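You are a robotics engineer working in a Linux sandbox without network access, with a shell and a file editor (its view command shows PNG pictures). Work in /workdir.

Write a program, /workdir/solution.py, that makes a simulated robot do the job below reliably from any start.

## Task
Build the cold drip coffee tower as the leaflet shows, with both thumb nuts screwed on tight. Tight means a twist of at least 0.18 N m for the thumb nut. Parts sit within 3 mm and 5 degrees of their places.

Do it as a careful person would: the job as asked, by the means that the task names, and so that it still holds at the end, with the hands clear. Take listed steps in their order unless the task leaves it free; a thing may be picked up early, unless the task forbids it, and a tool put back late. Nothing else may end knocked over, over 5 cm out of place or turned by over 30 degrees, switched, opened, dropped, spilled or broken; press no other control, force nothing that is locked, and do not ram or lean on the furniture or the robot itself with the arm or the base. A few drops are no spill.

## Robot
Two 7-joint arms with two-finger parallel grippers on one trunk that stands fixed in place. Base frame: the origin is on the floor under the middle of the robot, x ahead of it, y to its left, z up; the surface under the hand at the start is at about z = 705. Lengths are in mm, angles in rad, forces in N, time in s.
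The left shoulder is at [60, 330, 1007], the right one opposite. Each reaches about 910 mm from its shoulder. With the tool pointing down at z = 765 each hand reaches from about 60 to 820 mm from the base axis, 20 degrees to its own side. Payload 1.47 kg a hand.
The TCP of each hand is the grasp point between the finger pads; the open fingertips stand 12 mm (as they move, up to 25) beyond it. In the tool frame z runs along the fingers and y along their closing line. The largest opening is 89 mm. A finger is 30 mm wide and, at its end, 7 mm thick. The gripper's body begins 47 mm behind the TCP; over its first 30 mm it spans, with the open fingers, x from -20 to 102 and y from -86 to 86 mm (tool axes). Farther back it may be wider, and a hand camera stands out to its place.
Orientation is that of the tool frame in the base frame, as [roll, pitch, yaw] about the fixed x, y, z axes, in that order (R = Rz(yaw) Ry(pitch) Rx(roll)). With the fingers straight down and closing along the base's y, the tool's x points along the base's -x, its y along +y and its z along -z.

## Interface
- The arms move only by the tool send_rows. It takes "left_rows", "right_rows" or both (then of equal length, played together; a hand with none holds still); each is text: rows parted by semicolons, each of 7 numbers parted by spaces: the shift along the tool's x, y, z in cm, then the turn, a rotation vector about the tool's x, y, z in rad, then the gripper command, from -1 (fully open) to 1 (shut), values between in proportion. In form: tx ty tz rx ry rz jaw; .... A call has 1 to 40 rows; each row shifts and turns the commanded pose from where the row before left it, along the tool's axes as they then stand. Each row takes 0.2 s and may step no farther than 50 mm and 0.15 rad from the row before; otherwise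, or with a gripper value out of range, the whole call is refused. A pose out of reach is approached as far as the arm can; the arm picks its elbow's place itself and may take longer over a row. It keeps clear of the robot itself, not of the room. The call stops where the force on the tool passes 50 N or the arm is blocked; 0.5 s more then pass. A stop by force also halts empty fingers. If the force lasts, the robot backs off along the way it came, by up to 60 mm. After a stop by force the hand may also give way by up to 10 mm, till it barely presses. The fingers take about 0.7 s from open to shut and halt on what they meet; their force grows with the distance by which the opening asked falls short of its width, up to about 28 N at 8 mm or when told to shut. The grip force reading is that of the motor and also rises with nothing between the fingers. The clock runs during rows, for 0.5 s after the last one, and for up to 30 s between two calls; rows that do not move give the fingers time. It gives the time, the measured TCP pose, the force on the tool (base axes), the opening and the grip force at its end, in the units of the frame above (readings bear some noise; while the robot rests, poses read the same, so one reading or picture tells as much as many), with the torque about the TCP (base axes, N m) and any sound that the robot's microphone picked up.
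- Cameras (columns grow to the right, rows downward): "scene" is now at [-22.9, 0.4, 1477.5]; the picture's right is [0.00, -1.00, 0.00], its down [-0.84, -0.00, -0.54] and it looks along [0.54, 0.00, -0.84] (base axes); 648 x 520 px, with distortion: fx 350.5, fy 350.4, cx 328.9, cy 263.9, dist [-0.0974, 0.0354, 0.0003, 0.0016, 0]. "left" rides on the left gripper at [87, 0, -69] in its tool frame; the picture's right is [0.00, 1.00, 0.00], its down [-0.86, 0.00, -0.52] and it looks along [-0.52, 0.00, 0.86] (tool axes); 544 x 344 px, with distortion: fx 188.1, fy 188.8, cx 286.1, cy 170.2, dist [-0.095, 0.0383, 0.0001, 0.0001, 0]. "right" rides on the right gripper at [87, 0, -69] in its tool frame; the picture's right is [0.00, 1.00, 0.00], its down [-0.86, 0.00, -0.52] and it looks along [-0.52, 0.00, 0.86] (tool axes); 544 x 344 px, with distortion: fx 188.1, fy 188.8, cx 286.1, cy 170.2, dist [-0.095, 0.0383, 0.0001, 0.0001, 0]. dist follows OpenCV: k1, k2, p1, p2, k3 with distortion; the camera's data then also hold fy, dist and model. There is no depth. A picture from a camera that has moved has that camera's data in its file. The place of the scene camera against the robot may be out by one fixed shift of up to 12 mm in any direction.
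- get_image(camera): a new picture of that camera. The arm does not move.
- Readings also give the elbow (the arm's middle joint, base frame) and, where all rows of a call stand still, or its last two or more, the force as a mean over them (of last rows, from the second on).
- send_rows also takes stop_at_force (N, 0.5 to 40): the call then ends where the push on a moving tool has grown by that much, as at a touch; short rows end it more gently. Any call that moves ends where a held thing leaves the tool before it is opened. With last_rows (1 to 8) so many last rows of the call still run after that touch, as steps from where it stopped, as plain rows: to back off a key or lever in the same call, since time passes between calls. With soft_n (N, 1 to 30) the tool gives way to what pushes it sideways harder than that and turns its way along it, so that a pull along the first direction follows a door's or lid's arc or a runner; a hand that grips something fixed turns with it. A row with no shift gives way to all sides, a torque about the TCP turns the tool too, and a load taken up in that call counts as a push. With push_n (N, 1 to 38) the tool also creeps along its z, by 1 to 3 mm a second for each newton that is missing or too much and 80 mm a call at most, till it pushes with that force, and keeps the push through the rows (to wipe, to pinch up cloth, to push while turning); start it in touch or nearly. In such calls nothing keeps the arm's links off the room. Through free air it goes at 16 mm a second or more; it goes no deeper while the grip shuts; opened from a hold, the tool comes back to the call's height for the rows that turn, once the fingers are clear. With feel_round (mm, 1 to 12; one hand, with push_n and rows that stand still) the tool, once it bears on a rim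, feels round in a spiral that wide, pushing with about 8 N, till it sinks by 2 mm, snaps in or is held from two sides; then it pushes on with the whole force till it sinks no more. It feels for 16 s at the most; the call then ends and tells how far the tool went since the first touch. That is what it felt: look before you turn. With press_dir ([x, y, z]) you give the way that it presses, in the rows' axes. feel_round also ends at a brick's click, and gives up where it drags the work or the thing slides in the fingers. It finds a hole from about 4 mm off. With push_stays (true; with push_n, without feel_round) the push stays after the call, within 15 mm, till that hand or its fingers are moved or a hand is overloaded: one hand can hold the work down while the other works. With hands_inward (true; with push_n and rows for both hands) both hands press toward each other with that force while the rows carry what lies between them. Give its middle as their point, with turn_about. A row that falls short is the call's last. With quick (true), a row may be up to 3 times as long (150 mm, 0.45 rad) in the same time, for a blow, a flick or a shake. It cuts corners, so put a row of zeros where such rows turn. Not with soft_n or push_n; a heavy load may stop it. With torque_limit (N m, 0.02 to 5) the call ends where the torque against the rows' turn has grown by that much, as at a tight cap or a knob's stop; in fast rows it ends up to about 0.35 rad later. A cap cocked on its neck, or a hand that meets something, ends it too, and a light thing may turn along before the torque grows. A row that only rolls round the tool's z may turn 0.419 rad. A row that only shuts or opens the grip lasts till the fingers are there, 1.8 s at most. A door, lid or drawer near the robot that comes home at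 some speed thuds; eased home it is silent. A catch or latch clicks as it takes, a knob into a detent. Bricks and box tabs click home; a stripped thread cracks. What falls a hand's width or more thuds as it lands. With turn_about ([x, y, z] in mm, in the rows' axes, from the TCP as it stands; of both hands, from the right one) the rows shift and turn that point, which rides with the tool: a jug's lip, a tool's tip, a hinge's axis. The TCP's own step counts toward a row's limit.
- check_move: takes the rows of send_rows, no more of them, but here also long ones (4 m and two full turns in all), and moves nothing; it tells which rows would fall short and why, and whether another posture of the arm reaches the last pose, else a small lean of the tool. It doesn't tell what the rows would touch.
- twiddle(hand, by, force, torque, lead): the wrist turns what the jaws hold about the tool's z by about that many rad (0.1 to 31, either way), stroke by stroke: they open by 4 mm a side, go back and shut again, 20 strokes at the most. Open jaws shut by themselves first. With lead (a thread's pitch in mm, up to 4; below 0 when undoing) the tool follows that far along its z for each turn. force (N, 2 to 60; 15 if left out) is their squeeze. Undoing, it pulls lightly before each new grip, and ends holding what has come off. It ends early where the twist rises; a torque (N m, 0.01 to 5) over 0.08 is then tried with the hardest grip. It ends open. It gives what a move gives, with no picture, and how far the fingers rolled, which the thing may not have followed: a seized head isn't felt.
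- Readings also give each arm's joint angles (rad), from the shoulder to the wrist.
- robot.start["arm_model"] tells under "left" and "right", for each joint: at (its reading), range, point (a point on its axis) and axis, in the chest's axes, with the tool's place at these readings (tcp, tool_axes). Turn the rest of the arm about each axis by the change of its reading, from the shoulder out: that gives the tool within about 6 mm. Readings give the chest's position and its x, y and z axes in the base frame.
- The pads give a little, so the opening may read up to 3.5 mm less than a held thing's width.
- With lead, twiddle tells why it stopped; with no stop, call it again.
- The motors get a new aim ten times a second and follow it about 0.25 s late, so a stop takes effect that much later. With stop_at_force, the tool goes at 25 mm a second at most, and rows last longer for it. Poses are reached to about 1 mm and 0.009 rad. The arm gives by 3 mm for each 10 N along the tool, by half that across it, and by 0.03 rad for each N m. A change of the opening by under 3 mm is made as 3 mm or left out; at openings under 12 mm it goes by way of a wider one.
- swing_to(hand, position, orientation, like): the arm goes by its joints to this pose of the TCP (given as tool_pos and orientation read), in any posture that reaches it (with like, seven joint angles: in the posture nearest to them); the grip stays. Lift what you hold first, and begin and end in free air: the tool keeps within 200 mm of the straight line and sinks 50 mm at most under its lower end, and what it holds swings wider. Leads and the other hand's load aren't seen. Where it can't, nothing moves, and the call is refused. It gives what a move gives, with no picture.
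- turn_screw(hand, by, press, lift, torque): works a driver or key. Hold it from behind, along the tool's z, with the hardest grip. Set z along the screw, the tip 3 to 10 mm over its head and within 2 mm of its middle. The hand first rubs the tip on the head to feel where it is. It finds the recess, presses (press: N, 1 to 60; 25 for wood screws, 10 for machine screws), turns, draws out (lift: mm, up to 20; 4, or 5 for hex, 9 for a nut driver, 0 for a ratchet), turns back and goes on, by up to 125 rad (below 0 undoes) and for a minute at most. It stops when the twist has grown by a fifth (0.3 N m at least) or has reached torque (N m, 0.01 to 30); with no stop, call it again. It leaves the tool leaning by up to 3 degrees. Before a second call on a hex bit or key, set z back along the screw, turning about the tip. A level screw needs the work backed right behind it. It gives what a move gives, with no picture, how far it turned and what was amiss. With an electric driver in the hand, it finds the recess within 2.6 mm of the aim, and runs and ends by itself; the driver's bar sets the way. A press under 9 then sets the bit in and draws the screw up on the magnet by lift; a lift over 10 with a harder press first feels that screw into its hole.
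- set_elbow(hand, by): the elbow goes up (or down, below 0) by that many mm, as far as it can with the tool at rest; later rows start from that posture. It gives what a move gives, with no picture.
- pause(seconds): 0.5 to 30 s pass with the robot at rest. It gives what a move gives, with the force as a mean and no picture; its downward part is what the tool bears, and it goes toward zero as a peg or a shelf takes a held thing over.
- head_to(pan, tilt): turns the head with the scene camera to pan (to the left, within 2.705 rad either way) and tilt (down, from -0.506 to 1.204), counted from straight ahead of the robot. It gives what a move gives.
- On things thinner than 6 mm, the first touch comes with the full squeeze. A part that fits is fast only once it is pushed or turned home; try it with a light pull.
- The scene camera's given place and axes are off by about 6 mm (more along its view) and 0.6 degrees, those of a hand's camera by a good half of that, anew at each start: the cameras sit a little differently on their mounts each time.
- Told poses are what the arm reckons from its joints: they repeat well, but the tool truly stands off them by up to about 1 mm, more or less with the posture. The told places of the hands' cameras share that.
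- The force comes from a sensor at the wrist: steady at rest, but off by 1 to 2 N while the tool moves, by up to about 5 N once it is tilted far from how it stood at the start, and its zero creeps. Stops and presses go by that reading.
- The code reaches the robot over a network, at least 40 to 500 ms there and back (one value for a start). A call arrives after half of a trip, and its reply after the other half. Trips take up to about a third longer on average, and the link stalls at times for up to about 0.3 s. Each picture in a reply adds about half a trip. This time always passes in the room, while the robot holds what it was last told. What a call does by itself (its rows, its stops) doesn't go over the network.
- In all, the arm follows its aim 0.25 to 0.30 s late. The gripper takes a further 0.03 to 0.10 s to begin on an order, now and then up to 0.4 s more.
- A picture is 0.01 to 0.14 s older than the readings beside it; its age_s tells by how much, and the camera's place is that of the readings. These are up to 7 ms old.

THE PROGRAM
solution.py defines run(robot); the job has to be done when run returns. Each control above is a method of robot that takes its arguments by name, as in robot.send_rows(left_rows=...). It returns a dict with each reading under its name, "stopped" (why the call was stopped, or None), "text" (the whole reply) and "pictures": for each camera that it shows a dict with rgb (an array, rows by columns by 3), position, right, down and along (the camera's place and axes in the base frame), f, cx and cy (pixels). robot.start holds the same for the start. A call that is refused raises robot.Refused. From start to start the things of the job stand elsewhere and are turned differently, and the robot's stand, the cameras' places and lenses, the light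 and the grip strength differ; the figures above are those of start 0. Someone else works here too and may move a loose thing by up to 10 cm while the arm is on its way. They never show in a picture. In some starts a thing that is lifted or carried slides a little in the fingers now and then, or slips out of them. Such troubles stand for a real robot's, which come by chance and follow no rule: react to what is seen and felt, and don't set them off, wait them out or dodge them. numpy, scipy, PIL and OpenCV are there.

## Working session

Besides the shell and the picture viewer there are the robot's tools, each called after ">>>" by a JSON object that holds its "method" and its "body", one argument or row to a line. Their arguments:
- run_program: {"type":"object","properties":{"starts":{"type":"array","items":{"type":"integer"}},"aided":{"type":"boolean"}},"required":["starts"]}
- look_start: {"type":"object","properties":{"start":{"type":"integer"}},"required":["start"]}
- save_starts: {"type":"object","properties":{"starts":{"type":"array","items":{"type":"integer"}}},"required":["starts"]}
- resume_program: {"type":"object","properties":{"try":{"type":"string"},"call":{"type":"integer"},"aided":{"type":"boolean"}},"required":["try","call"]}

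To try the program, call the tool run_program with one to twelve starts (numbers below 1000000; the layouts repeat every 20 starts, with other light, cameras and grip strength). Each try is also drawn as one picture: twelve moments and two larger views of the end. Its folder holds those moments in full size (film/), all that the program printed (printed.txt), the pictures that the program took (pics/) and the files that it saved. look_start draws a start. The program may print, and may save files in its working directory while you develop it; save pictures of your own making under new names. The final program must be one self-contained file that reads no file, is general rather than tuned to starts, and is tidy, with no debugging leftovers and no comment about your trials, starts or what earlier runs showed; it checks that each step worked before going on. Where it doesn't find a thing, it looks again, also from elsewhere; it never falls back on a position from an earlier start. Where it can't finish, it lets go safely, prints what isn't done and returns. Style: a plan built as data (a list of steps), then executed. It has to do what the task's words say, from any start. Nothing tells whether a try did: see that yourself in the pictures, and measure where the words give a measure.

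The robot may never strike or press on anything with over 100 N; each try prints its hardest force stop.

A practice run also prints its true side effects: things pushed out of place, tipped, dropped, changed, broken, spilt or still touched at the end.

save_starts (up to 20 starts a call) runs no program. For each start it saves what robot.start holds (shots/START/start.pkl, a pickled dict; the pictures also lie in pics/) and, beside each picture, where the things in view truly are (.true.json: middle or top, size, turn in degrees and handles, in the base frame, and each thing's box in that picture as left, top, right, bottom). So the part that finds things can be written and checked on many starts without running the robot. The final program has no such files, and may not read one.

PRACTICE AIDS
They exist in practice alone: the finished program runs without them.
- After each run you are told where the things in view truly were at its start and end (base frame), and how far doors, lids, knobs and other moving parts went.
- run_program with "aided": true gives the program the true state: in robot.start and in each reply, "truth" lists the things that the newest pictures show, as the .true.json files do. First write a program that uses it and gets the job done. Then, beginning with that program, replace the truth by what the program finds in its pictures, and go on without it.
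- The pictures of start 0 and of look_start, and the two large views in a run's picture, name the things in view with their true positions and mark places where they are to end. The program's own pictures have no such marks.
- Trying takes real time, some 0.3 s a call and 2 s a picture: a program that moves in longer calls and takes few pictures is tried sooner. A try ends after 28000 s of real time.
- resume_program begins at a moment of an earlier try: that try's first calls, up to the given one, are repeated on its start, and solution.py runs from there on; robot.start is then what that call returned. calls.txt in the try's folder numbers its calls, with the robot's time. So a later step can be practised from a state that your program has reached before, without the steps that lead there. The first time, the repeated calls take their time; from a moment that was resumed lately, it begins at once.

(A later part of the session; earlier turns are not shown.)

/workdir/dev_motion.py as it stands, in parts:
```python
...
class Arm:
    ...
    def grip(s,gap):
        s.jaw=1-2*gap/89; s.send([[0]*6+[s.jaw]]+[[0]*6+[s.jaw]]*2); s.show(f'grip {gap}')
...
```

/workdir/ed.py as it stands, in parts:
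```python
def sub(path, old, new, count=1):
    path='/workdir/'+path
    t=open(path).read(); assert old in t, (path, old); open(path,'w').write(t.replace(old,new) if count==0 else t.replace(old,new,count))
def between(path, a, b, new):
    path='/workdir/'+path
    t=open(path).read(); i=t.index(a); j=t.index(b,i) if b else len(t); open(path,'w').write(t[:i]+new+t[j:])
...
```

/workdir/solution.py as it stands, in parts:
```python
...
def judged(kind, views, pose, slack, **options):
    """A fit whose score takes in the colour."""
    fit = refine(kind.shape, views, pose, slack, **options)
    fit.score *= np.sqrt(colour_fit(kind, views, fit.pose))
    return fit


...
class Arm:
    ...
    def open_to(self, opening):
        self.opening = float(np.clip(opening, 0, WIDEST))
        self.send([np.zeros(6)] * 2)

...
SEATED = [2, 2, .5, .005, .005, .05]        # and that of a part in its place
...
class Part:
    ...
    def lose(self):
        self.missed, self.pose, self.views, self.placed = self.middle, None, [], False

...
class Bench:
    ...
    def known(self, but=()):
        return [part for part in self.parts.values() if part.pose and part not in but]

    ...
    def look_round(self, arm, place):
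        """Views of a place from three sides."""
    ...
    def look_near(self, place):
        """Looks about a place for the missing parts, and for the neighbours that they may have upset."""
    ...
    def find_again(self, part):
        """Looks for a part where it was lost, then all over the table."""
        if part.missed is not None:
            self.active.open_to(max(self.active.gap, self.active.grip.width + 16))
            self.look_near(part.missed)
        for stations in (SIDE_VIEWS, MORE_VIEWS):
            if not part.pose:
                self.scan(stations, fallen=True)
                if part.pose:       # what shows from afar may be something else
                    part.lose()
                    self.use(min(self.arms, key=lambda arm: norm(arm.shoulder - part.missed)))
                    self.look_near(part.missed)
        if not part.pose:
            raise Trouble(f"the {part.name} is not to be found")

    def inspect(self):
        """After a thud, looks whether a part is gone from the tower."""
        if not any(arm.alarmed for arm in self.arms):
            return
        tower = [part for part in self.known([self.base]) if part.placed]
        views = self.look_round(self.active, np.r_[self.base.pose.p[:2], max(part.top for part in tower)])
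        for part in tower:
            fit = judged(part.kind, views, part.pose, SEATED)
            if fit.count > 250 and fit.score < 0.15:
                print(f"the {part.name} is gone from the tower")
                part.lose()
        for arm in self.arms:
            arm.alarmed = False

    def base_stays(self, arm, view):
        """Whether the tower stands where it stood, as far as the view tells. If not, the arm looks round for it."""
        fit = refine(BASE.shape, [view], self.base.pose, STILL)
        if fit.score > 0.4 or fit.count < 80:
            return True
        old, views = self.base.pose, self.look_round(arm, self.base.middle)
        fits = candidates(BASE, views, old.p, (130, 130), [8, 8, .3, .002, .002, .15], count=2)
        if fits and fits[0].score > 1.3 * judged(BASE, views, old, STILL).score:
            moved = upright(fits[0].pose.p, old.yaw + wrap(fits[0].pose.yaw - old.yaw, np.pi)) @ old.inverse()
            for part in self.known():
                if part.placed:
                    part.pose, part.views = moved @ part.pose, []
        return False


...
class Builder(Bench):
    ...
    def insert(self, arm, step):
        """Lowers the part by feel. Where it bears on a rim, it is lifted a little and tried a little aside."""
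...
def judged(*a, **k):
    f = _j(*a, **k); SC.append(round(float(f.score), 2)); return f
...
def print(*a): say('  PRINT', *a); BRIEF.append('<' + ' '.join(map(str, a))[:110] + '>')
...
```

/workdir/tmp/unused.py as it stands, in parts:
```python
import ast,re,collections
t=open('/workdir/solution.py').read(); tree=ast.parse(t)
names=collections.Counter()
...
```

```bash
cd /workdir && cat > tmp/e63.py <<'EOF'
import sys; sys.path.insert(0,'/workdir')
from ed import *
between(F,'    def inspect(self):','    def base_stays(self','''    def inspect(self):
        """After a thud, looks whether a part has come off the tower, and where it lies."""
        if not any(arm.alarmed for arm in self.arms):
            return
        tower = {part: part.pose for part in self.known([self.base]) if part.placed}
        views = self.look_round(self.active, np.r_[self.base.pose.p[:2], max(part.top for part in tower)])
        for part, pose in tower.items():
            fit = judged(part.kind, views, pose, SEATED)
            if fit.count > 250 and fit.score < 0.15:
                part.lose()
                try:
                    self.find_again(part)
                    print(f"the {part.name} has come off the tower")
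                except Trouble:
                    part.pose, part.placed = pose, True
                    print(f"the {part.name} does not show clearly on the tower, but is nowhere else to be seen")
        for arm in self.arms:
            arm.alarmed = False

''')
sub(F,'''        if part.missed is not None:
            self.active.open_to(max(self.active.gap, self.active.grip.width + 16))
            self.look_near(part.missed)
''','''        if self.active.grip:
            self.active.open_to(max(self.active.gap, self.active.grip.width + 16))
        if part.missed is not None:
            self.look_near(part.missed)
''')
EOF
python3 tmp/e63.py; awk 'length>120' src/*.py; python3 build.py; python3 tmp/unused.py; grep -n "^import\|^from\|open(\|pickle\|truth" solution.py; sed -n 40,231p src/a_geom.py; sed -n 66,100p src/b_parts.py
```

```text
1623 lines
unused def run
unused arg outlines eye
unused arg outlines step
8:from collections import Counter
9:from contextlib import suppress
10:from copy import copy
11:from dataclasses import dataclass, field
12:from functools import cache, partial
13:from itertools import chain, product
15:import cv2
16:import numpy as np
17:from scipy.optimize import least_squares
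18:from scipy.spatial.transform import Rotation
    return Rotation.from_rotvec(np.array(vector, float)).as_matrix()


def turn_of(matrix):
    return Rotation.from_matrix(matrix).as_rotvec()


def wrap(angle, period=2 * np.pi):
    return (angle + period / 2) % period - period / 2


def norm(vectors):
    return np.linalg.norm(vectors, axis=-1)


def unit(vectors):
    return vectors / np.maximum(norm(vectors), 1e-9)[..., None]


class Pose:
    """A frame: its origin p and its axes, the columns of R."""

    def __init__(self, p=(0, 0, 0), R=np.eye(3)):
        self.p, self.R = np.array(p, float), np.array(R, float)

    def __matmul__(self, other):
        return Pose(self.place(other.p), self.R @ other.R)

    def place(self, points):
        return np.asarray(points, float) @ self.R.T + self.p

    def local(self, points):
        return (np.asarray(points, float) - self.p) @ self.R

    def inverse(self):
        return Pose(-self.p @ self.R, self.R.T)

    def moved(self, shift, spin=(0, 0, 0)):
        return Pose(self.p + shift, turn(spin) @ self.R)

    def about(self, point, spin):
        return Pose(point + turn(spin) @ (self.p - point), turn(spin) @ self.R)

    @property
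    def yaw(self):
        return np.arctan2(self.R[1, 0], self.R[0, 0])

    @property
    def tilt(self):
        return np.arccos(np.clip(self.R[2, 2], -1, 1))

    def at_height(self, z):
        return Pose((*self.p[:2], z), self.R)


def upright(p, yaw=0.0):
    return Pose(p, turn(UP * yaw))


def tool_axes(heading, pitch=0.0):
    """Fingers down, the camera toward the heading, and the fingers leaning that way by the pitch."""
    return turn(UP * heading) @ turn([0, -pitch, 0]) @ np.diag([1.0, -1.0, -1.0])


# ---------------------------------------------------------------- shapes

class Box:
    """A block of the given width and depth about (x, y), between two heights."""

    def __init__(self, width, depth, low, high, x=0.0, y=0.0):
        self.middle = np.array([x, y, (low + high) / 2])
        self.half = np.array([width, depth, high - low]) / 2

    def distance(self, points):
        over = np.abs(points - self.middle) - self.half
        return norm(np.maximum(over, 0)) + np.minimum(over.max(-1), 0)

    def creases(self, step):
        for axis in range(3):
            count = max(5, int(2 * self.half[axis] / step))
            along = np.linspace(-1, 1, count) * max(self.half[axis] - 1.5, 0.5 * self.half[axis])
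            tangent = np.eye(3)[axis]
            for a, b in ((1, 1), (1, -1), (-1, 1), (-1, -1)):
                corner = self.middle + np.roll([0, a, b], axis) * self.half
                yield corner + along[:, None] * tangent, np.tile(tangent, (count, 1))

    def outlines(self, eye, step):
        return ()


class Round:
    """A body of revolution about z; its section is a polygon of (radius, height) corners."""
    CELL, RIM = 0.25, 4.0

    def __init__(self, *section):
        self.section = np.array(section, float)
        self.low = np.array([0, self.section[:, 1].min()]) - self.RIM
        self.high = self.section.max(0) + self.RIM
        corners = np.where(self.section[:, :1] > 0, self.section, self.section - [self.RIM, 0])
        solid = np.zeros(np.ceil((self.high - self.low) / self.CELL).astype(int)[::-1] + 1, np.uint8)
        cv2.fillPoly(solid, [np.round((corners - self.low) / self.CELL).astype(np.int32)], 1)
        outside, inside = (cv2.distanceTransform(m, cv2.DIST_L2, 5) for m in (1 - solid, solid))
        self.table = (outside - np.maximum(inside - 1, 0)) * self.CELL

    def distance(self, points):
        flat = np.stack([np.hypot(points[..., 0], points[..., 1]), points[..., 2]], -1)
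        near = np.clip(flat, self.low, self.high)
        cell = np.round((near - self.low) / self.CELL).astype(int)
        return self.table[cell[..., 1], cell[..., 0]] + norm(flat - near)

    def creases(self, step):
        for radius, height in self.section[self.section[:, 0] > 0]:
            a = np.linspace(0, 2 * np.pi, max(16, int(2 * np.pi * radius / step)), endpoint=False)
            yield (np.stack([radius * np.cos(a), radius * np.sin(a), 0 * a + height], 1),
                   np.stack([-np.sin(a), np.cos(a), 0 * a], 1))

    def outlines(self, eye, step):
        """The lines along which the eye's rays graze the walls."""
        away, facing = max(np.hypot(eye[0], eye[1]), 1e-6), np.arctan2(eye[1], eye[0])
        for (r0, z0), (r1, z1) in zip(self.section, np.roll(self.section, -1, 0)):
            if z1 - z0 < 2 or max(r0, r1) == 0:
                continue
            cosine = (r0 + (r1 - r0) * (eye[2] - z0) / (z1 - z0)) / away
            if abs(cosine) >= 1:
                continue
            count = max(3, int(np.hypot(r1 - r0, z1 - z0) / step * 1.5))
            share = (np.arange(count)[:, None] + 0.5) / count
            for a in facing + np.arccos(cosine) * np.array([-1, 1]):
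                start, end = (np.array([r * np.cos(a), r * np.sin(a), z]) for r, z in ((r0, z0), (r1, z1)))
                yield start + share * (end - start), np.tile(unit(end - start), (count, 1))


def disc(radius, low, high):
    return Round((0, low), (radius, low), (radius, high), (0, high))


class Shape:
    """Solids less cuts, with the edges that a camera can see of them. Under `sunk` a holder hides the shape."""

    def __init__(self, solids, cuts=(), step=3.0, sunk=-np.inf):
        self.solids, self.cuts, self.step, self.sunk = solids, cuts, step, sunk
        self.round = all(isinstance(body, Round) for body in solids)
        lines = [line for body in (*solids, *cuts) for line in body.creases(step)]
        points, tangents = (np.vstack(column) for column in zip(*lines))
        # A real crease has neither half nor all or none of its surroundings inside the shape.
        side = unit(np.cross(tangents, [0.3, 0.5, 0.8]))
        a = np.linspace(0, 2 * np.pi, 32, endpoint=False)[:, None, None]
        around = points + 0.9 * (np.cos(a) * side + np.sin(a) * np.cross(tangents, side))
        filled = (self.distance(around) < 0).mean(0)
        real = (abs(filled - 0.5) > 0.07) & (abs(filled - 0.5) < 0.45)
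        self.points, self.tangents = points[real], tangents[real]
        self.middle = (self.points.min(0) + self.points.max(0)) / 2
        self.reach = norm(self.points - self.middle).max() + 2
        self.height = self.points[:, 2].max()
        cloud = np.random.default_rng(0).uniform(self.points.min(0), self.points.max(0), (4000, 3))
        self.core = cloud[self.distance(cloud) < -0.7][:60]

    def distance(self, points):
        gap = np.min([body.distance(points) for body in self.solids], 0)
        for cut in self.cuts:
            gap = np.maximum(gap, 0.02 - cut.distance(points))
        return gap

    def resting(self, tip):
        """Its pose when it rests about the origin, tipped over by so many degrees."""
        tipped = Pose(R=turn([0, tip * DEG, 0]))
        return tipped.moved(-np.r_[tipped.place(self.middle)[:2], tipped.place(self.points)[:, 2].min()])

    def hides(self, points, eye, margin=-0.35):
        """Which of the points are out of the eye's sight behind this shape."""
        ways, lengths = unit(eye - points), norm(eye - points)
        along = ((self.middle - points) * ways).sum(1)
        spare = self.reach ** 2 - norm(self.middle - points) ** 2 + along ** 2
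        hidden = np.zeros(len(points), bool)
        live = np.flatnonzero(spare > 0)
        half = np.sqrt(spare[live])
        at, end = np.maximum(along[live] - half, 1.0), np.minimum(along[live] + half, lengths[live])
        while len(live):
            gap = self.distance(points[live] + at[:, None] * ways[live])
            hidden[live] = (gap < margin) & (at < end)
            at = at + np.maximum(gap, 1.2)
            going = ~hidden[live] & (at < end)
            live, at, end = live[going], at[going], end[going]
        return hidden

    def edges(self, eye):
        """Points and tangents of the creases and outlines that show from the eye."""
        lines = [(self.points, self.tangents)]
        lines += [line for body in self.solids for line in body.outlines(eye, self.step)]
        points, tangents = (np.vstack(column) for column in zip(*lines))
        shown = ~self.hides(points, eye) & (self.distance(points) < 0.5) & (points[:, 2] > self.sunk)
        return points[shown], tangents[shown]
                  grips(24, 66, 14, 0, 15, 25) + grips(24, 62, 4, 70, 90, -65) + grips(24, 30, 8, 90, -90), np.pi / 2,
                  sinks=range(0, 31, 3))
CUP_SHELF = Kind(shelf(39, 27.5, 15.5), (.27, -.19, -.1), (.09, .06, .35),
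                 grips(32, 12, 10, 0, along=56), np.pi, .15, (0,))
FLASK_SHELF = Kind(shelf(36, 24.5, 10), (.08, -.17, .65), (.06, .08, .3),
                   grips(32, 12, 10, 0, along=53), np.pi, .15, (0,))
NUT = Kind(Shape([Round((0, 0), (13, 0), (13, 15.8), (11, 18), (0, 18))], step=2),
           (.21, -.74, .05), (.12, .2, .6), grips(26, 18, 12, 0),
           shifts=grips(26, 17.8, 5.5, 66) + grips(26, 9, 9, 90, -90) + grips(26, 0.2, 5.5, -114))
JUG = Kind(Shape([Round((0, 0), (41, 0), (41, 45), (26, 63), (26, 80), (23.7, 80), (23.7, 60), (0, 60))]),
           (-.07, -.01, .5), (.06, .04, .4), grips(52, 80.5, 12, 30, 40, 20) + grips(52, 81, 10, 70, 90, 55))
FLASK = Kind(Shape([Round((0, 0), (23.5, 0), (23.5, 20), (41, 35), (41, 70), (26, 88), (26, 104), (23.7, 104),
                          (23.7, 84), (0, 84))]),
             (-.07, -.01, .5), (.06, .04, .4), grips(52, 105, 12, 30, 40, 20) + grips(52, 105, 10, 70, 90, 55),
             tips=(0, 62, 90), shifts=grips(47, 8, 10, 110, -110, 130))
CUP = Kind(Shape([Round((0, 0), (26.5, 0), (26.5, 30), (31, 30), (31, 35), (26.5, 35), (26.5, 64), (23.7, 64),
                        (23.7, 4), (0, 4))]),
           (-.01, -.05, -.4), (.1, .07, .45), grips(53, 55, 12, 30, 40, 20) + grips(53, 55, 10, 70, 90, 55),
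           tips=(0, 82, 98), shifts=grips(53, 8, 10, 90, -90, 120) + grips(62, 32, 10, 90, -90))
FUNNEL = Kind(stopper(27, 22.5, 17.5, 4.5),
              (-.01, -.01, -.55), (.06, .05, .3), grips(54, 18.5, 9, 30, 40, 20), tips=(0,))
CUP_LID = Kind(stopper(27.4, 22.5, 18, 4),
               (.02, -.05, .72), (.05, .05, .3), grips(55, 18.5, 9, 30, 40, 20), tips=(0,))
FLASK_LID = Kind(stopper(26.9, 22.5, 11.8, 11.8),
                 (.66, -.22, -.05), (.14, .08, .4), grips(54, 18.5, 9, 30, 40, 20), tips=(0,))
SIEVE = Kind(Shape([Round((0, 0), (21.6, 0), (21.6, 4.5), (2.8, 4.5), (2.8, 36), (7, 36), (7, 50), (0, 50))], step=2),
             (.04, -.04, -.1), (.08, .06, .55), grips(14, 50, 9, 0, 8), tips=(0, 140, 108), sinks=(),
             shifts=grips(14, 29.5, 2.2, 72) + grips(14, 43, 4, 108, -108) + grips(43, 2.2, 6, 115, -115, 130, 100))
NEEDLE = Kind(Shape([Round((0, 0), (3, 4), (3, 114), (7, 114), (7, 132), (0, 132))], step=2, sunk=35),
              (.12, -.5, 0), (.14, .3, .5), grips(14, 126, 10, 30, 40, 20) + grips(14, 126, 4, 90, -90),
              lean=.02, tips=(0, 116, 88), stands=False, sinks=(0,),
              shifts=grips(6, 85, 2, 88, -88) + grips(6, 45, 2, 88, -88))
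```

```bash
cd /workdir && rm -rf src_047 && cp -r src src_047 && cp solution.py solution_047.py
```

```text
(no output)
```

>>> {"method": "run_program", "body": {
  "starts": [252,253,254,255,257,258,259,261,265,268,271,276]
}}

```text
start 252: the program ran to its end; ended at 1293 s after 667 calls; force stops 0; side effects: none; picture: runs/047_start252/film.png
truly, at the start (base frame, mm): tower base middle [534.0, -146.0, 717.0], turned -81.0 degrees; long post middle [646.0, -333.0, 792.0], turned -86.0 degrees; short post middle [655.0, -473.0, 762.0], turned -86.0 degrees; long post middle [650.0, -403.0, 792.0], turned -86.0 degrees; short post middle [660.0, -543.0, 762.0], turned -86.0 degrees; drip jug middle [658.0, 33.0, 749.0], turned -95.0 degrees; jug funnel middle [477.0, 57.0, 719.0], turned -95.0 degrees; cup shelf middle [487.0, -409.0, 723.0], turned -86.0 degrees; grounds cup middle [672.0, 134.0, 741.0], turned -95.0 degrees; sieve disc middle [580.0, 193.0, 734.0], turned -95.0 degrees; cup lid middle [485.0, 151.0, 719.0], turned -95.0 degrees; flask shelf middle [570.0, -404.0, 723.0], turned -86.0 degrees; water flask middle [677.0, 236.0, 761.0], turned -95.0 degrees; valve needle middle [573.0, 94.0, 775.0], turned -95.0 degrees; flask lid middle [494.0, 246.0, 719.0], turned -95.0 degrees; thumb nut middle [495.0, -549.0, 718.0], turned -86.0 degrees
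truly, at the end (base frame, mm): tower base middle [534.0, -146.0, 717.0], turned -81.0 degrees; long post middle [544.0, -215.0, 797.0], turned 8.0 degrees; short post middle [523.0, -77.0, 919.0], turned 9.0 degrees; long post middle [522.0, -77.0, 797.0], turned -81.0 degrees; short post middle [544.0, -215.0, 919.0], turned 8.0 degrees; drip jug middle [534.0, -146.0, 763.0], turned -102.0 degrees; jug funnel middle [533.0, -147.0, 806.0], turned -100.0 degrees; cup shelf middle [533.0, -146.0, 860.0], turned 99.0 degrees; grounds cup middle [534.0, -145.0, 868.0], turned -162.0 degrees; cup lid middle [535.0, -145.0, 903.0], turned -102.0 degrees; flask shelf middle [534.0, -146.0, 957.0], turned 99.0 degrees; water flask middle [535.0, -147.0, 993.0], turned -118.0 degrees; valve needle middle [535.0, -147.0, 1011.0], turned -100.0 degrees; flask lid middle [535.0, -148.0, 1048.0], turned -116.0 degrees; thumb nut middle [544.0, -215.0, 972.0], turned -64.0 degrees; thumb nut middle [523.0, -77.0, 972.0], turned -46.0 degrees
The tower is built.

start 253: the program ran to its end; ended at 1181 s after 666 calls; force stops 0; side effects: none; picture: runs/047_start253/film.png
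truly, at the start (base frame, mm): tower base middle [566.0, -95.0, 717.0], turned -87.0 degrees; long post middle [646.0, -275.0, 792.0], turned -93.0 degrees; short post middle [638.0, -415.0, 762.0], turned -93.0 degrees; long post middle [642.0, -345.0, 792.0], turned -93.0 degrees; short post middle [634.0, -485.0, 762.0], turned -93.0 degrees; drip jug middle [613.0, 105.0, 749.0], turned -87.0 degrees; jug funnel middle [430.0, 103.0, 719.0], turned -87.0 degrees; cup shelf middle [479.0, -330.0, 723.0], turned -93.0 degrees; grounds cup middle [612.0, 207.0, 741.0], turned -87.0 degrees; sieve disc middle [513.0, 252.0, 734.0], turned -87.0 degrees; cup lid middle [425.0, 198.0, 719.0], turned -87.0 degrees; flask shelf middle [562.0, -335.0, 723.0], turned -93.0 degrees; water flask middle [603.0, 308.0, 761.0], turned -87.0 degrees; valve needle middle [520.0, 153.0, 775.0], turned -87.0 degrees; flask lid middle [421.0, 293.0, 719.0], turned -87.0 degrees; thumb nut middle [469.0, -470.0, 718.0], turned -93.0 degrees
truly, at the end (base frame, mm): tower base middle [566.0, -95.0, 717.0], turned -87.0 degrees; long post middle [562.0, -25.0, 797.0], turned -87.0 degrees; short post middle [570.0, -165.0, 919.0], turned 95.0 degrees; long post middle [570.0, -164.0, 797.0], turned -86.0 degrees; short post middle [562.0, -25.0, 919.0], turned 4.0 degrees; drip jug middle [567.0, -96.0, 763.0], turned -98.0 degrees; jug funnel middle [566.0, -96.0, 806.0], turned -98.0 degrees; cup shelf middle [566.0, -95.0, 860.0], turned -87.0 degrees; grounds cup middle [567.0, -95.0, 868.0], turned -158.0 degrees; cup lid middle [567.0, -95.0, 903.0], turned -100.0 degrees; flask shelf middle [567.0, -95.0, 957.0], turned 93.0 degrees; water flask middle [566.0, -94.0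, 993.0], turned -113.0 degrees; valve needle middle [567.0, -94.0, 1011.0], turned -100.0 degrees; flask lid middle [567.0, -94.0, 1048.0], turned -115.0 degrees; thumb nut middle [570.0, -165.0, 972.0], turned -63.0 degrees; thumb nut middle [562.0, -25.0, 972.0], turned -61.0 degrees
The tower is built.

start 254: the program ran to its end; ended at 1255 s after 667 calls; force stops 0; side effects: none; picture: runs/047_start254/film.png
truly, at the start (base frame, mm): tower base middle [504.0, -101.0, 717.0], turned -90.0 degrees; long post middle [572.0, -270.0, 792.0], turned -83.0 degrees; short post middle [589.0, -409.0, 762.0], turned -83.0 degrees; long post middle [580.0, -339.0, 792.0], turned -83.0 degrees; short post middle [598.0, -478.0, 762.0], turned -83.0 degrees; drip jug middle [548.0, 80.0, 749.0], turned -101.0 degrees; jug funnel middle [370.0, 122.0, 719.0], turned -101.0 degrees; cup shelf middle [418.0, -355.0, 723.0], turned -83.0 degrees; grounds cup middle [572.0, 179.0, 741.0], turned -101.0 degrees; sieve disc middle [486.0, 247.0, 734.0], turned -101.0 degrees; cup lid middle [388.0, 216.0, 719.0], turned -101.0 degrees; flask shelf middle [500.0, -345.0, 723.0], turned -83.0 degrees; water flask middle [587.0, 280.0, 761.0], turned -101.0 degrees; valve needle middle [469.0, 150.0, 775.0], turned -101.0 degrees; flask lid middle [407.0, 309.0, 719.0], turned -101.0 degrees; thumb nut middle [434.0, -494.0, 718.0], turned -83.0 degrees
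truly, at the end (base frame, mm): tower base middle [504.0, -101.0, 717.0], turned -90.0 degrees; long post middle [504.0, -31.0, 797.0], turned 0.0 degrees; short post middle [504.0, -31.0, 919.0], turned 0.0 degrees; long post middle [504.0, -171.0, 797.0], turned 0.0 degrees; short post middle [504.0, -171.0, 919.0], turned 91.0 degrees; drip jug middle [505.0, -101.0, 763.0], turned -117.0 degrees; jug funnel middle [505.0, -101.0, 806.0], turned -117.0 degrees; cup shelf middle [504.0, -101.0, 860.0], turned 90.0 degrees; grounds cup middle [505.0, -100.0, 868.0], turned -160.0 degrees; cup lid middle [506.0, -100.0, 903.0], turned -115.0 degrees; flask shelf middle [504.0, -102.0, 957.0], turned 90.0 degrees; water flask middle [505.0, -101.0, 993.0], turned -132.0 degrees; valve needle middle [505.0, -101.0, 1011.0], turned -117.0 degrees; flask lid middle [505.0, -101.0, 1048.0], turned -132.0 degrees; thumb nut middle [504.0, -171.0, 972.0], turned -53.0 degrees; thumb nut middle [504.0, -31.0, 972.0], turned -56.0 degrees
The tower is built.

start 255: the program ran to its end; ended at 1320 s after 762 calls; force stops 0; side effects: none; picture: runs/047_start255/film.png
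truly, at the start (base frame, mm): tower base middle [573.0, 15.0, 717.0], turned -102.0 degrees; long post middle [655.0, -178.0, 792.0], turned -83.0 degrees; short post middle [672.0, -317.0, 762.0], turned -83.0 degrees; long post middle [664.0, -248.0, 792.0], turned -83.0 degrees; short post middle [680.0, -387.0, 762.0], turned -83.0 degrees; drip jug middle [632.0, 196.0, 749.0], turned -93.0 degrees; jug funnel middle [449.0, 212.0, 719.0], turned -93.0 degrees; cup shelf middle [453.0, -270.0, 723.0], turned -48.0 degrees; grounds cup middle [641.0, 297.0, 741.0], turned -93.0 degrees; sieve disc middle [547.0, 352.0, 734.0], turned -93.0 degrees; cup lid middle [454.0, 307.0, 719.0], turned -93.0 degrees; flask shelf middle [584.0, -252.0, 723.0], turned -83.0 degrees; water flask middle [643.0, 399.0, 761.0], turned -93.0 degrees; valve needle middle [544.0, 253.0, 775.0], turned -93.0 degrees; flask lid middle [459.0, 402.0, 719.0], turned -93.0 degrees; thumb nut middle [515.0, -401.0, 718.0], turned -83.0 degrees
truly, at the end (base frame, mm): tower base middle [573.0, 15.0, 717.0], turned -102.0 degrees; long post middle [588.0, 83.0, 797.0], turned -12.0 degrees; short post middle [588.0, 83.0, 919.0], turned -12.0 degrees; long post middle [558.0, -53.0, 797.0], turned 78.0 degrees; short post middle [558.0, -53.0, 919.0], turned 78.0 degrees; drip jug middle [572.0, 15.0, 763.0], turned -90.0 degrees; jug funnel middle [572.0, 15.0, 806.0], turned -90.0 degrees; cup shelf middle [573.0, 15.0, 860.0], turned 78.0 degrees; grounds cup middle [573.0, 14.0, 868.0], turned -152.0 degrees; cup lid middle [572.0, 15.0, 903.0], turned -105.0 degrees; flask shelf middle [574.0, 15.0, 957.0], turned -102.0 degrees; water flask middle [574.0, 14.0, 993.0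], turned -105.0 degrees; valve needle middle [574.0, 13.0, 1011.0], turned -106.0 degrees; flask lid middle [573.0, 14.0, 1048.0], turned -104.0 degrees; thumb nut middle [558.0, -53.0, 972.0], turned -69.0 degrees; thumb nut middle [588.0, 83.0, 972.0], turned -98.0 degrees
second long post: the right arm stopped on its way: it fell short
second long post: the right arm stopped on its way: it fell short
The tower is built.

start 257: the program ran to its end; ended at 1418 s after 713 calls; force stops 0; side effects: none; picture: runs/047_start257/film.png
truly, at the start (base frame, mm): tower base middle [553.0, 48.0, 717.0], turned -88.0 degrees; long post middle [644.0, -140.0, 792.0], turned -96.0 degrees; short post middle [630.0, -280.0, 762.0], turned -96.0 degrees; long post middle [637.0, -210.0, 792.0], turned -96.0 degrees; short post middle [622.0, -349.0, 762.0], turned -96.0 degrees; drip jug middle [624.0, 250.0, 749.0], turned -86.0 degrees; jug funnel middle [441.0, 244.0, 719.0], turned -86.0 degrees; cup shelf middle [409.0, -127.0, 720.0], turned -103.0 degrees; grounds cup middle [621.0, 352.0, 741.0], turned -86.0 degrees; sieve disc middle [520.0, 395.0, 734.0], turned -86.0 degrees; cup lid middle [434.0, 339.0, 719.0], turned -86.0 degrees; flask shelf middle [558.0, -197.0, 723.0], turned -96.0 degrees; water flask middle [609.0, 454.0, 761.0], turned -86.0 degrees; valve needle middle [530.0, 297.0, 775.0], turned -86.0 degrees; flask lid middle [427.0, 434.0, 719.0], turned -86.0 degrees; thumb nut middle [459.0, -328.0, 718.0], turned -96.0 degrees
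truly, at the end (base frame, mm): tower base middle [553.0, 48.0, 717.0], turned -88.0 degrees; long post middle [551.0, 118.0, 797.0], turned 1.0 degrees; short post middle [555.0, -21.0, 919.0], turned -90.0 degrees; long post middle [555.0, -21.0, 797.0], turned -89.0 degrees; short post middle [552.0, 118.0, 919.0], turned 0.0 degrees; drip jug middle [553.0, 49.0, 763.0], turned -101.0 degrees; jug funnel middle [554.0, 48.0, 806.0], turned -85.0 degrees; cup shelf middle [553.0, 49.0, 860.0], turned -88.0 degrees; grounds cup middle [552.0, 49.0, 868.0], turned -157.0 degrees; cup lid middle [552.0, 48.0, 903.0], turned -100.0 degrees; flask shelf middle [553.0, 48.0, 957.0], turned -88.0 degrees; water flask middle [553.0, 49.0, 993.0], turned -114.0 degrees; valve needle middle [553.0, 49.0, 1011.0], turned -98.0 degrees; flask lid middle [554.0, 49.0, 1048.0], turned -115.0 degrees; thumb nut middle [555.0, -21.0, 972.0], turned -175.0 degrees; thumb nut middle [552.0, 118.0, 972.0], turned 6.0 degrees
second thumb nut: the second thumb nut was not where it had been
The tower is built.

start 258: the program ran to its end; ended at 1328 s after 679 calls; force stops 0; side effects: none; picture: runs/047_start258/film.png
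truly, at the start (base frame, mm): tower base middle [442.0, 15.0, 717.0], turned -87.0 degrees; long post middle [553.0, -193.0, 792.0], turned -96.0 degrees; short post middle [539.0, -332.0, 762.0], turned -96.0 degrees; long post middle [546.0, -263.0, 792.0], turned -96.0 degrees; short post middle [532.0, -402.0, 762.0], turned -96.0 degrees; drip jug middle [524.0, 199.0, 749.0], turned -86.0 degrees; jug funnel middle [341.0, 193.0, 719.0], turned -86.0 degrees; cup shelf middle [309.0, -240.0, 721.0], turned 117.0 degrees; grounds cup middle [521.0, 301.0, 741.0], turned -86.0 degrees; sieve disc middle [421.0, 344.0, 734.0], turned -86.0 degrees; cup lid middle [334.0, 288.0, 719.0], turned -86.0 degrees; flask shelf middle [467.0, -250.0, 723.0], turned -96.0 degrees; water flask middle [510.0, 402.0, 761.0], turned -86.0 degrees; valve needle middle [430.0, 245.0, 775.0], turned -86.0 degrees; flask lid middle [328.0, 382.0, 719.0], turned -86.0 degrees; thumb nut middle [368.0, -380.0, 718.0], turned -96.0 degrees
truly, at the end (base frame, mm): tower base middle [442.0, 15.0, 717.0], turned -87.0 degrees; long post middle [446.0, -55.0, 797.0], turned -177.0 degrees; short post middle [439.0, 84.0, 919.0], turned 3.0 degrees; long post middle [439.0, 84.0, 797.0], turned 3.0 degrees; short post middle [445.0, -55.0, 919.0], turned -88.0 degrees; drip jug middle [443.0, 15.0, 763.0], turned -98.0 degrees; jug funnel middle [444.0, 16.0, 806.0], turned -84.0 degrees; cup shelf middle [442.0, 14.0, 860.0], turned 92.0 degrees; grounds cup middle [442.0, 14.0, 868.0], turned -158.0 degrees; cup lid middle [442.0, 14.0, 903.0], turned -174.0 degrees; flask shelf middle [442.0, 14.0, 957.0], turned -88.0 degrees; water flask middle [442.0, 14.0, 993.0], turned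 -113.0 degrees; valve needle middle [442.0, 14.0, 1011.0], turned -100.0 degrees; flask lid middle [443.0, 13.0, 1048.0], turned -53.0 degrees; thumb nut middle [445.0, -55.0, 972.0], turned -83.0 degrees; thumb nut middle [439.0, 84.0, 972.0], turned -66.0 degrees
jug funnel: the left arm stopped on its way: it fell short
The tower is built.

start 259: the program ran to its end; ended at 1393 s after 663 calls; force stops 0; side effects: none; picture: runs/047_start259/film.png
truly, at the start (base frame, mm): tower base middle [484.0, 5.0, 717.0], turned -100.0 degrees; long post middle [603.0, -179.0, 792.0], turned -86.0 degrees; short post middle [612.0, -319.0, 762.0], turned -86.0 degrees; long post middle [607.0, -249.0, 792.0], turned -86.0 degrees; short post middle [616.0, -389.0, 762.0], turned -86.0 degrees; drip jug middle [572.0, 197.0, 749.0], turned -91.0 degrees; jug funnel middle [389.0, 207.0, 719.0], turned -91.0 degrees; cup shelf middle [444.0, -255.0, 723.0], turned -86.0 degrees; grounds cup middle [577.0, 299.0, 741.0], turned -91.0 degrees; sieve disc middle [481.0, 350.0, 734.0], turned -91.0 degrees; cup lid middle [390.0, 302.0, 719.0], turned -91.0 degrees; flask shelf middle [527.0, -249.0, 723.0], turned -86.0 degrees; water flask middle [575.0, 401.0, 761.0], turned -91.0 degrees; valve needle middle [482.0, 251.0, 775.0], turned -91.0 degrees; flask lid middle [392.0, 397.0, 719.0], turned -91.0 degrees; thumb nut middle [451.0, -395.0, 718.0], turned -86.0 degrees
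truly, at the end (base frame, mm): tower base middle [484.0, 5.0, 717.0], turned -100.0 degrees; long post middle [496.0, 74.0, 797.0], turned -11.0 degrees; short post middle [496.0, 74.0, 919.0], turned -11.0 degrees; long post middle [472.0, -63.0, 797.0], turned 171.0 degrees; short post middle [472.0, -63.0, 919.0], turned 81.0 degrees; drip jug middle [484.0, 6.0, 763.0], turned -101.0 degrees; jug funnel middle [484.0, 7.0, 806.0], turned -101.0 degrees; cup shelf middle [484.0, 5.0, 860.0], turned -100.0 degrees; grounds cup middle [484.0, 5.0, 868.0], turned -174.0 degrees; cup lid middle [484.0, 6.0, 903.0], turned -116.0 degrees; flask shelf middle [484.0, 5.0, 957.0], turned 80.0 degrees; water flask middle [484.0, 4.0, 993.0], turned -115.0 degrees; valve needle middle [484.0, 5.0, 1011.0], turned -115.0 degrees; flask lid middle [484.0, 5.0, 1048.0], turned -115.0 degrees; thumb nut middle [472.0, -63.0, 972.0], turned -69.0 degrees; thumb nut middle [496.0, 74.0, 972.0], turned -71.0 degrees
The tower is built.

start 261: the program ran to its end; ended at 1145 s after 670 calls; force stops 0; side effects: none; picture: runs/047_start261/film.png
truly, at the start (base frame, mm): tower base middle [460.0, 27.0, 717.0], turned -91.0 degrees; long post middle [534.0, -184.0, 792.0], turned -97.0 degrees; short post middle [516.0, -323.0, 762.0], turned -97.0 degrees; long post middle [525.0, -253.0, 792.0], turned -97.0 degrees; short post middle [507.0, -392.0, 762.0], turned -97.0 degrees; drip jug middle [540.0, 193.0, 749.0], turned -90.0 degrees; jug funnel middle [357.0, 200.0, 719.0], turned -90.0 degrees; cup shelf middle [364.0, -228.0, 723.0], turned -97.0 degrees; grounds cup middle [544.0, 295.0, 741.0], turned -90.0 degrees; sieve disc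 middle [447.0, 345.0, 734.0], turned -90.0 degrees; cup lid middle [357.0, 295.0, 719.0], turned -90.0 degrees; flask shelf middle [446.0, -238.0, 723.0], turned -97.0 degrees; water flask middle [540.0, 397.0, 761.0], turned -90.0 degrees; valve needle middle [449.0, 246.0, 775.0], turned -90.0 degrees; flask lid middle [357.0, 390.0, 719.0], turned -90.0 degrees; thumb nut middle [344.0, -366.0, 718.0], turned -97.0 degrees
truly, at the end (base frame, mm): tower base middle [460.0, 27.0, 717.0], turned -91.0 degrees; long post middle [461.0, 97.0, 797.0], turned -2.0 degrees; short post middle [458.0, -42.0, 919.0], turned -91.0 degrees; long post middle [458.0, -43.0, 797.0], turned -91.0 degrees; short post middle [461.0, 97.0, 919.0], turned -4.0 degrees; drip jug middle [460.0, 27.0, 763.0], turned -91.0 degrees; jug funnel middle [459.0, 27.0, 806.0], turned -92.0 degrees; cup shelf middle [459.0, 27.0, 860.0], turned -91.0 degrees; grounds cup middle [460.0, 27.0, 868.0], turned -166.0 degrees; cup lid middle [461.0, 27.0, 903.0], turned -150.0 degrees; flask shelf middle [460.0, 27.0, 957.0], turned -92.0 degrees; water flask middle [460.0, 27.0, 993.0], turned -107.0 degrees; valve needle middle [461.0, 27.0, 1011.0], turned -104.0 degrees; flask lid middle [461.0, 28.0, 1048.0], turned -62.0 degrees; thumb nut middle [458.0, -42.0, 972.0], turned -73.0 degrees; thumb nut middle [461.0, 97.0, 972.0], turned -73.0 degrees
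The tower is built.

start 265: the program ran to its end; ended at 1327 s after 686 calls; force stops 0; side effects: none; picture: runs/047_start265/film.png
truly, at the start (base frame, mm): tower base middle [426.0, -156.0, 717.0], turned -93.0 degrees; long post middle [476.0, -324.0, 792.0], turned -91.0 degrees; short post middle [475.0, -464.0, 762.0], turned -91.0 degrees; long post middle [475.0, -394.0, 792.0], turned -91.0 degrees; short post middle [474.0, -534.0, 762.0], turned -91.0 degrees; drip jug middle [493.0, 39.0, 749.0], turned -95.0 degrees; jug funnel middle [311.0, 63.0, 719.0], turned -95.0 degrees; cup shelf middle [243.0, -294.0, 721.0], turned -57.0 degrees; grounds cup middle [506.0, 140.0, 741.0], turned -95.0 degrees; sieve disc middle [414.0, 199.0, 734.0], turned -95.0 degrees; cup lid middle [320.0, 157.0, 719.0], turned -95.0 degrees; flask shelf middle [396.0, -388.0, 723.0], turned -91.0 degrees; water flask middle [512.0, 242.0, 761.0], turned -95.0 degrees; valve needle middle [408.0, 100.0, 775.0], turned -95.0 degrees; flask lid middle [329.0, 252.0, 719.0], turned -95.0 degrees; thumb nut middle [309.0, -526.0, 718.0], turned -91.0 degrees
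truly, at the end (base frame, mm): tower base middle [426.0, -156.0, 717.0], turned -93.0 degrees; long post middle [430.0, -86.0, 797.0], turned -3.0 degrees; short post middle [423.0, -226.0, 919.0], turned 83.0 degrees; long post middle [423.0, -226.0, 797.0], turned 86.0 degrees; short post middle [430.0, -86.0, 919.0], turned -3.0 degrees; drip jug middle [425.0, -156.0, 763.0], turned -111.0 degrees; jug funnel middle [425.0, -157.0, 806.0], turned -98.0 degrees; cup shelf middle [426.0, -156.0, 860.0], turned -93.0 degrees; grounds cup middle [427.0, -156.0, 868.0], turned -174.0 degrees; cup lid middle [427.0, -157.0, 903.0], turned -98.0 degrees; flask shelf middle [427.0, -156.0, 957.0], turned 87.0 degrees; water flask middle [427.0, -157.0, 993.0], turned -128.0 degrees; valve needle middle [428.0, -158.0, 1011.0], turned -114.0 degrees; flask lid middle [427.0, -157.0, 1048.0], turned -172.0 degrees; thumb nut middle [423.0, -226.0, 972.0], turned -53.0 degrees; thumb nut middle [430.0, -86.0, 972.0], turned -65.0 degrees
The tower is built.

start 268: the program ran to its end; ended at 1194 s after 699 calls; force stops 0; side effects: none; picture: runs/047_start268/film.png
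truly, at the start (base frame, mm): tower base middle [425.0, -81.0, 717.0], turned -88.0 degrees; long post middle [479.0, -272.0, 792.0], turned -83.0 degrees; short post middle [495.0, -411.0, 762.0], turned -83.0 degrees; long post middle [487.0, -342.0, 792.0], turned -83.0 degrees; short post middle [503.0, -481.0, 762.0], turned -83.0 degrees; drip jug middle [489.0, 109.0, 749.0], turned -84.0 degrees; jug funnel middle [306.0, 96.0, 719.0], turned -84.0 degrees; cup shelf middle [278.0, -229.0, 721.0], turned 94.0 degrees; grounds cup middle [481.0, 211.0, 741.0], turned -84.0 degrees; sieve disc middle [379.0, 250.0, 734.0], turned -84.0 degrees; cup lid middle [295.0, 191.0, 719.0], turned -84.0 degrees; flask shelf middle [407.0, -346.0, 723.0], turned -83.0 degrees; water flask middle [466.0, 312.0, 761.0], turned -84.0 degrees; valve needle middle [393.0, 152.0, 775.0], turned -84.0 degrees; flask lid middle [285.0, 285.0, 719.0], turned -84.0 degrees; thumb nut middle [339.0, -495.0, 718.0], turned -83.0 degrees
truly, at the end (base frame, mm): tower base middle [425.0, -81.0, 717.0], turned -88.0 degrees; long post middle [422.0, -11.0, 797.0], turned 2.0 degrees; short post middle [423.0, -11.0, 919.0], turned 2.0 degrees; long post middle [427.0, -150.0, 797.0], turned 2.0 degrees; short post middle [427.0, -150.0, 919.0], turned 0.0 degrees; drip jug middle [424.0, -81.0, 763.0], turned -98.0 degrees; jug funnel middle [424.0, -80.0, 806.0], turned -82.0 degrees; cup shelf middle [424.0, -80.0, 860.0], turned 92.0 degrees; grounds cup middle [424.0, -80.0, 868.0], turned -52.0 degrees; cup lid middle [424.0, -79.0, 903.0], turned -160.0 degrees; flask shelf middle [425.0, -81.0, 957.0], turned 92.0 degrees; water flask middle [425.0, -79.0, 993.0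], turned -111.0 degrees; valve needle middle [425.0, -79.0, 1011.0], turned -106.0 degrees; flask lid middle [425.0, -79.0, 1048.0], turned -111.0 degrees; thumb nut middle [427.0, -150.0, 972.0], turned -58.0 degrees; thumb nut middle [423.0, -11.0, 972.0], turned -41.0 degrees
flask lid: the hand met something on its way to the flask lid
The tower is built.

start 271: the program ran to its end; ended at 1161 s after 691 calls; force stops 0; side effects: none; picture: runs/047_start271/film.png
truly, at the start (base frame, mm): tower base middle [572.0, -97.0, 717.0], turned -87.0 degrees; long post middle [629.0, -291.0, 792.0], turned -89.0 degrees; short post middle [631.0, -431.0, 762.0], turned -89.0 degrees; long post middle [630.0, -361.0, 792.0], turned -89.0 degrees; short post middle [633.0, -501.0, 762.0], turned -89.0 degrees; drip jug middle [610.0, 94.0, 749.0], turned -87.0 degrees; jug funnel middle [427.0, 92.0, 719.0], turned -87.0 degrees; cup shelf middle [436.0, -350.0, 723.0], turned 79.0 degrees; grounds cup middle [609.0, 196.0, 741.0], turned -87.0 degrees; sieve disc middle [510.0, 241.0, 734.0], turned -87.0 degrees; cup lid middle [422.0, 187.0, 719.0], turned -87.0 degrees; flask shelf middle [550.0, -357.0, 723.0], turned -89.0 degrees; water flask middle [600.0, 298.0, 761.0], turned -87.0 degrees; valve needle middle [517.0, 143.0, 775.0], turned -87.0 degrees; flask lid middle [418.0, 282.0, 719.0], turned -87.0 degrees; thumb nut middle [467.0, -498.0, 718.0], turned -89.0 degrees
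truly, at the end (base frame, mm): tower base middle [572.0, -97.0, 717.0], turned -87.0 degrees; long post middle [568.0, -27.0, 797.0], turned 4.0 degrees; short post middle [569.0, -28.0, 919.0], turned 4.0 degrees; long post middle [576.0, -167.0, 797.0], turned 3.0 degrees; short post middle [576.0, -166.0, 919.0], turned 91.0 degrees; drip jug middle [573.0, -97.0, 763.0], turned -98.0 degrees; jug funnel middle [573.0, -97.0, 806.0], turned -102.0 degrees; cup shelf middle [572.0, -97.0, 860.0], turned 93.0 degrees; grounds cup middle [572.0, -98.0, 868.0], turned -157.0 degrees; cup lid middle [572.0, -97.0, 903.0], turned -100.0 degrees; flask shelf middle [573.0, -97.0, 957.0], turned 93.0 degrees; water flask middle [573.0, -96.0, 993.0], turned -113.0 degrees; valve needle middle [573.0, -96.0, 1011.0], turned -102.0 degrees; flask lid middle [573.0, -96.0, 1048.0], turned -85.0 degrees; thumb nut middle [576.0, -166.0, 972.0], turned -76.0 degrees; thumb nut middle [569.0, -28.0, 972.0], turned -56.0 degrees
flask lid: the hand met something on its way to the flask lid
The tower is built.

start 276: the program ran to its end; ended at 1848 s after 959 calls; force stops 0; side effects: none; picture: runs/047_start276/film.png
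truly, at the start (base frame, mm): tower base middle [452.0, -77.0, 717.0], turned -87.0 degrees; long post middle [512.0, -280.0, 792.0], turned -84.0 degrees; short post middle [526.0, -419.0, 762.0], turned -84.0 degrees; long post middle [519.0, -349.0, 792.0], turned -84.0 degrees; short post middle [534.0, -489.0, 762.0], turned -84.0 degrees; drip jug middle [535.0, 95.0, 749.0], turned -91.0 degrees; jug funnel middle [352.0, 106.0, 719.0], turned -91.0 degrees; cup shelf middle [256.0, -244.0, 717.0], turned 98.0 degrees; grounds cup middle [541.0, 197.0, 741.0], turned -91.0 degrees; sieve disc middle [445.0, 249.0, 734.0], turned -91.0 degrees; cup lid middle [354.0, 201.0, 719.0], turned -91.0 degrees; flask shelf middle [439.0, -353.0, 723.0], turned -84.0 degrees; water flask middle [539.0, 299.0, 761.0], turned -91.0 degrees; valve needle middle [445.0, 150.0, 775.0], turned -91.0 degrees; flask lid middle [356.0, 296.0, 719.0], turned -91.0 degrees; thumb nut middle [369.0, -501.0, 718.0], turned -84.0 degrees
truly, at the end (base frame, mm): tower base middle [452.0, -76.0, 717.0], turned -87.0 degrees; long post middle [449.0, -7.0, 797.0], turned 2.0 degrees; short post middle [449.0, -6.0, 919.0], turned 2.0 degrees; long post middle [456.0, -146.0, 797.0], turned 3.0 degrees; short post middle [455.0, -146.0, 919.0], turned 91.0 degrees; drip jug middle [452.0, -76.0, 763.0], turned -102.0 degrees; jug funnel middle [452.0, -76.0, 806.0], turned -103.0 degrees; cup shelf middle [452.0, -76.0, 860.0], turned 93.0 degrees; grounds cup middle [453.0, -76.0, 868.0], turned -169.0 degrees; cup lid middle [453.0, -76.0, 903.0], turned -104.0 degrees; flask shelf middle [452.0, -76.0, 957.0], turned 93.0 degrees; water flask middle [452.0, -76.0, 993.0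], turned -132.0 degrees; valve needle middle [453.0, -76.0, 1011.0], turned -103.0 degrees; flask lid middle [452.0, -76.0, 1048.0], turned -162.0 degrees; thumb nut middle [455.0, -146.0, 972.0], turned -55.0 degrees; thumb nut middle [449.0, -6.0, 972.0], turned -54.0 degrees
flask shelf: the flask shelf does not go into its place
water flask: the water flask slipped out of the fingers
water flask: the hand met something on its way to the water flask
water flask: the hand met something on its way to the water flask
water flask: the hand met something on its way to the water flask
water flask: the hand met something on its way to the water flask
water flask: the hand met something on its way to the water flask
The tower is built.
```

```bash
cd /workdir && cmp solution.py solution_047.py && echo same && wc -l solution.py && python3 -m py_compile solution.py && echo ok && ls runs | tail -15 && ls runs/047_start276
```

```text
same
1623 solution.py
ok
044_start251
045_start248
046_start248
047_start252
047_start253
047_start254
047_start255
047_start257
047_start258
047_start259
047_start261
047_start265
047_start268
047_start271
047_start276
calls.txt
film
film.png
pics
printed.txt
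solution.py
```

```bash
cd /workdir && grep -n -i -E "open\(|np\.load|imread|imwrite|pickle|truth|trial|debug|TODO|start [0-9]|earlier run|\.save" solution.py | head -30; for d in runs/047_start*; do echo "== $d"; cat $d/printed.txt | head -30; done
```

```text
580:                trial = judged(kind, views, pose, slack, **options)
581:                fit = trial if trial.score > fit.score + 0.01 else fit
== runs/047_start252
The tower is built.
== runs/047_start253
The tower is built.
== runs/047_start254
The tower is built.
== runs/047_start255
second long post: the right arm stopped on its way: it fell short
second long post: the right arm stopped on its way: it fell short
The tower is built.
== runs/047_start257
second thumb nut: the second thumb nut was not where it had been
The tower is built.
== runs/047_start258
jug funnel: the left arm stopped on its way: it fell short
The tower is built.
== runs/047_start259
The tower is built.
== runs/047_start261
The tower is built.
== runs/047_start265
The tower is built.
== runs/047_start268
flask lid: the hand met something on its way to the flask lid
The tower is built.
== runs/047_start271
flask lid: the hand met something on its way to the flask lid
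The tower is built.
== runs/047_start276
flask shelf: the flask shelf does not go into its place
water flask: the water flask slipped out of the fingers
water flask: the hand met something on its way to the water flask
water flask: the hand met something on its way to the water flask
water flask: the hand met something on its way to the water flask
water flask: the hand met something on its way to the water flask
water flask: the hand met something on its way to the water flask
The tower is built.
```

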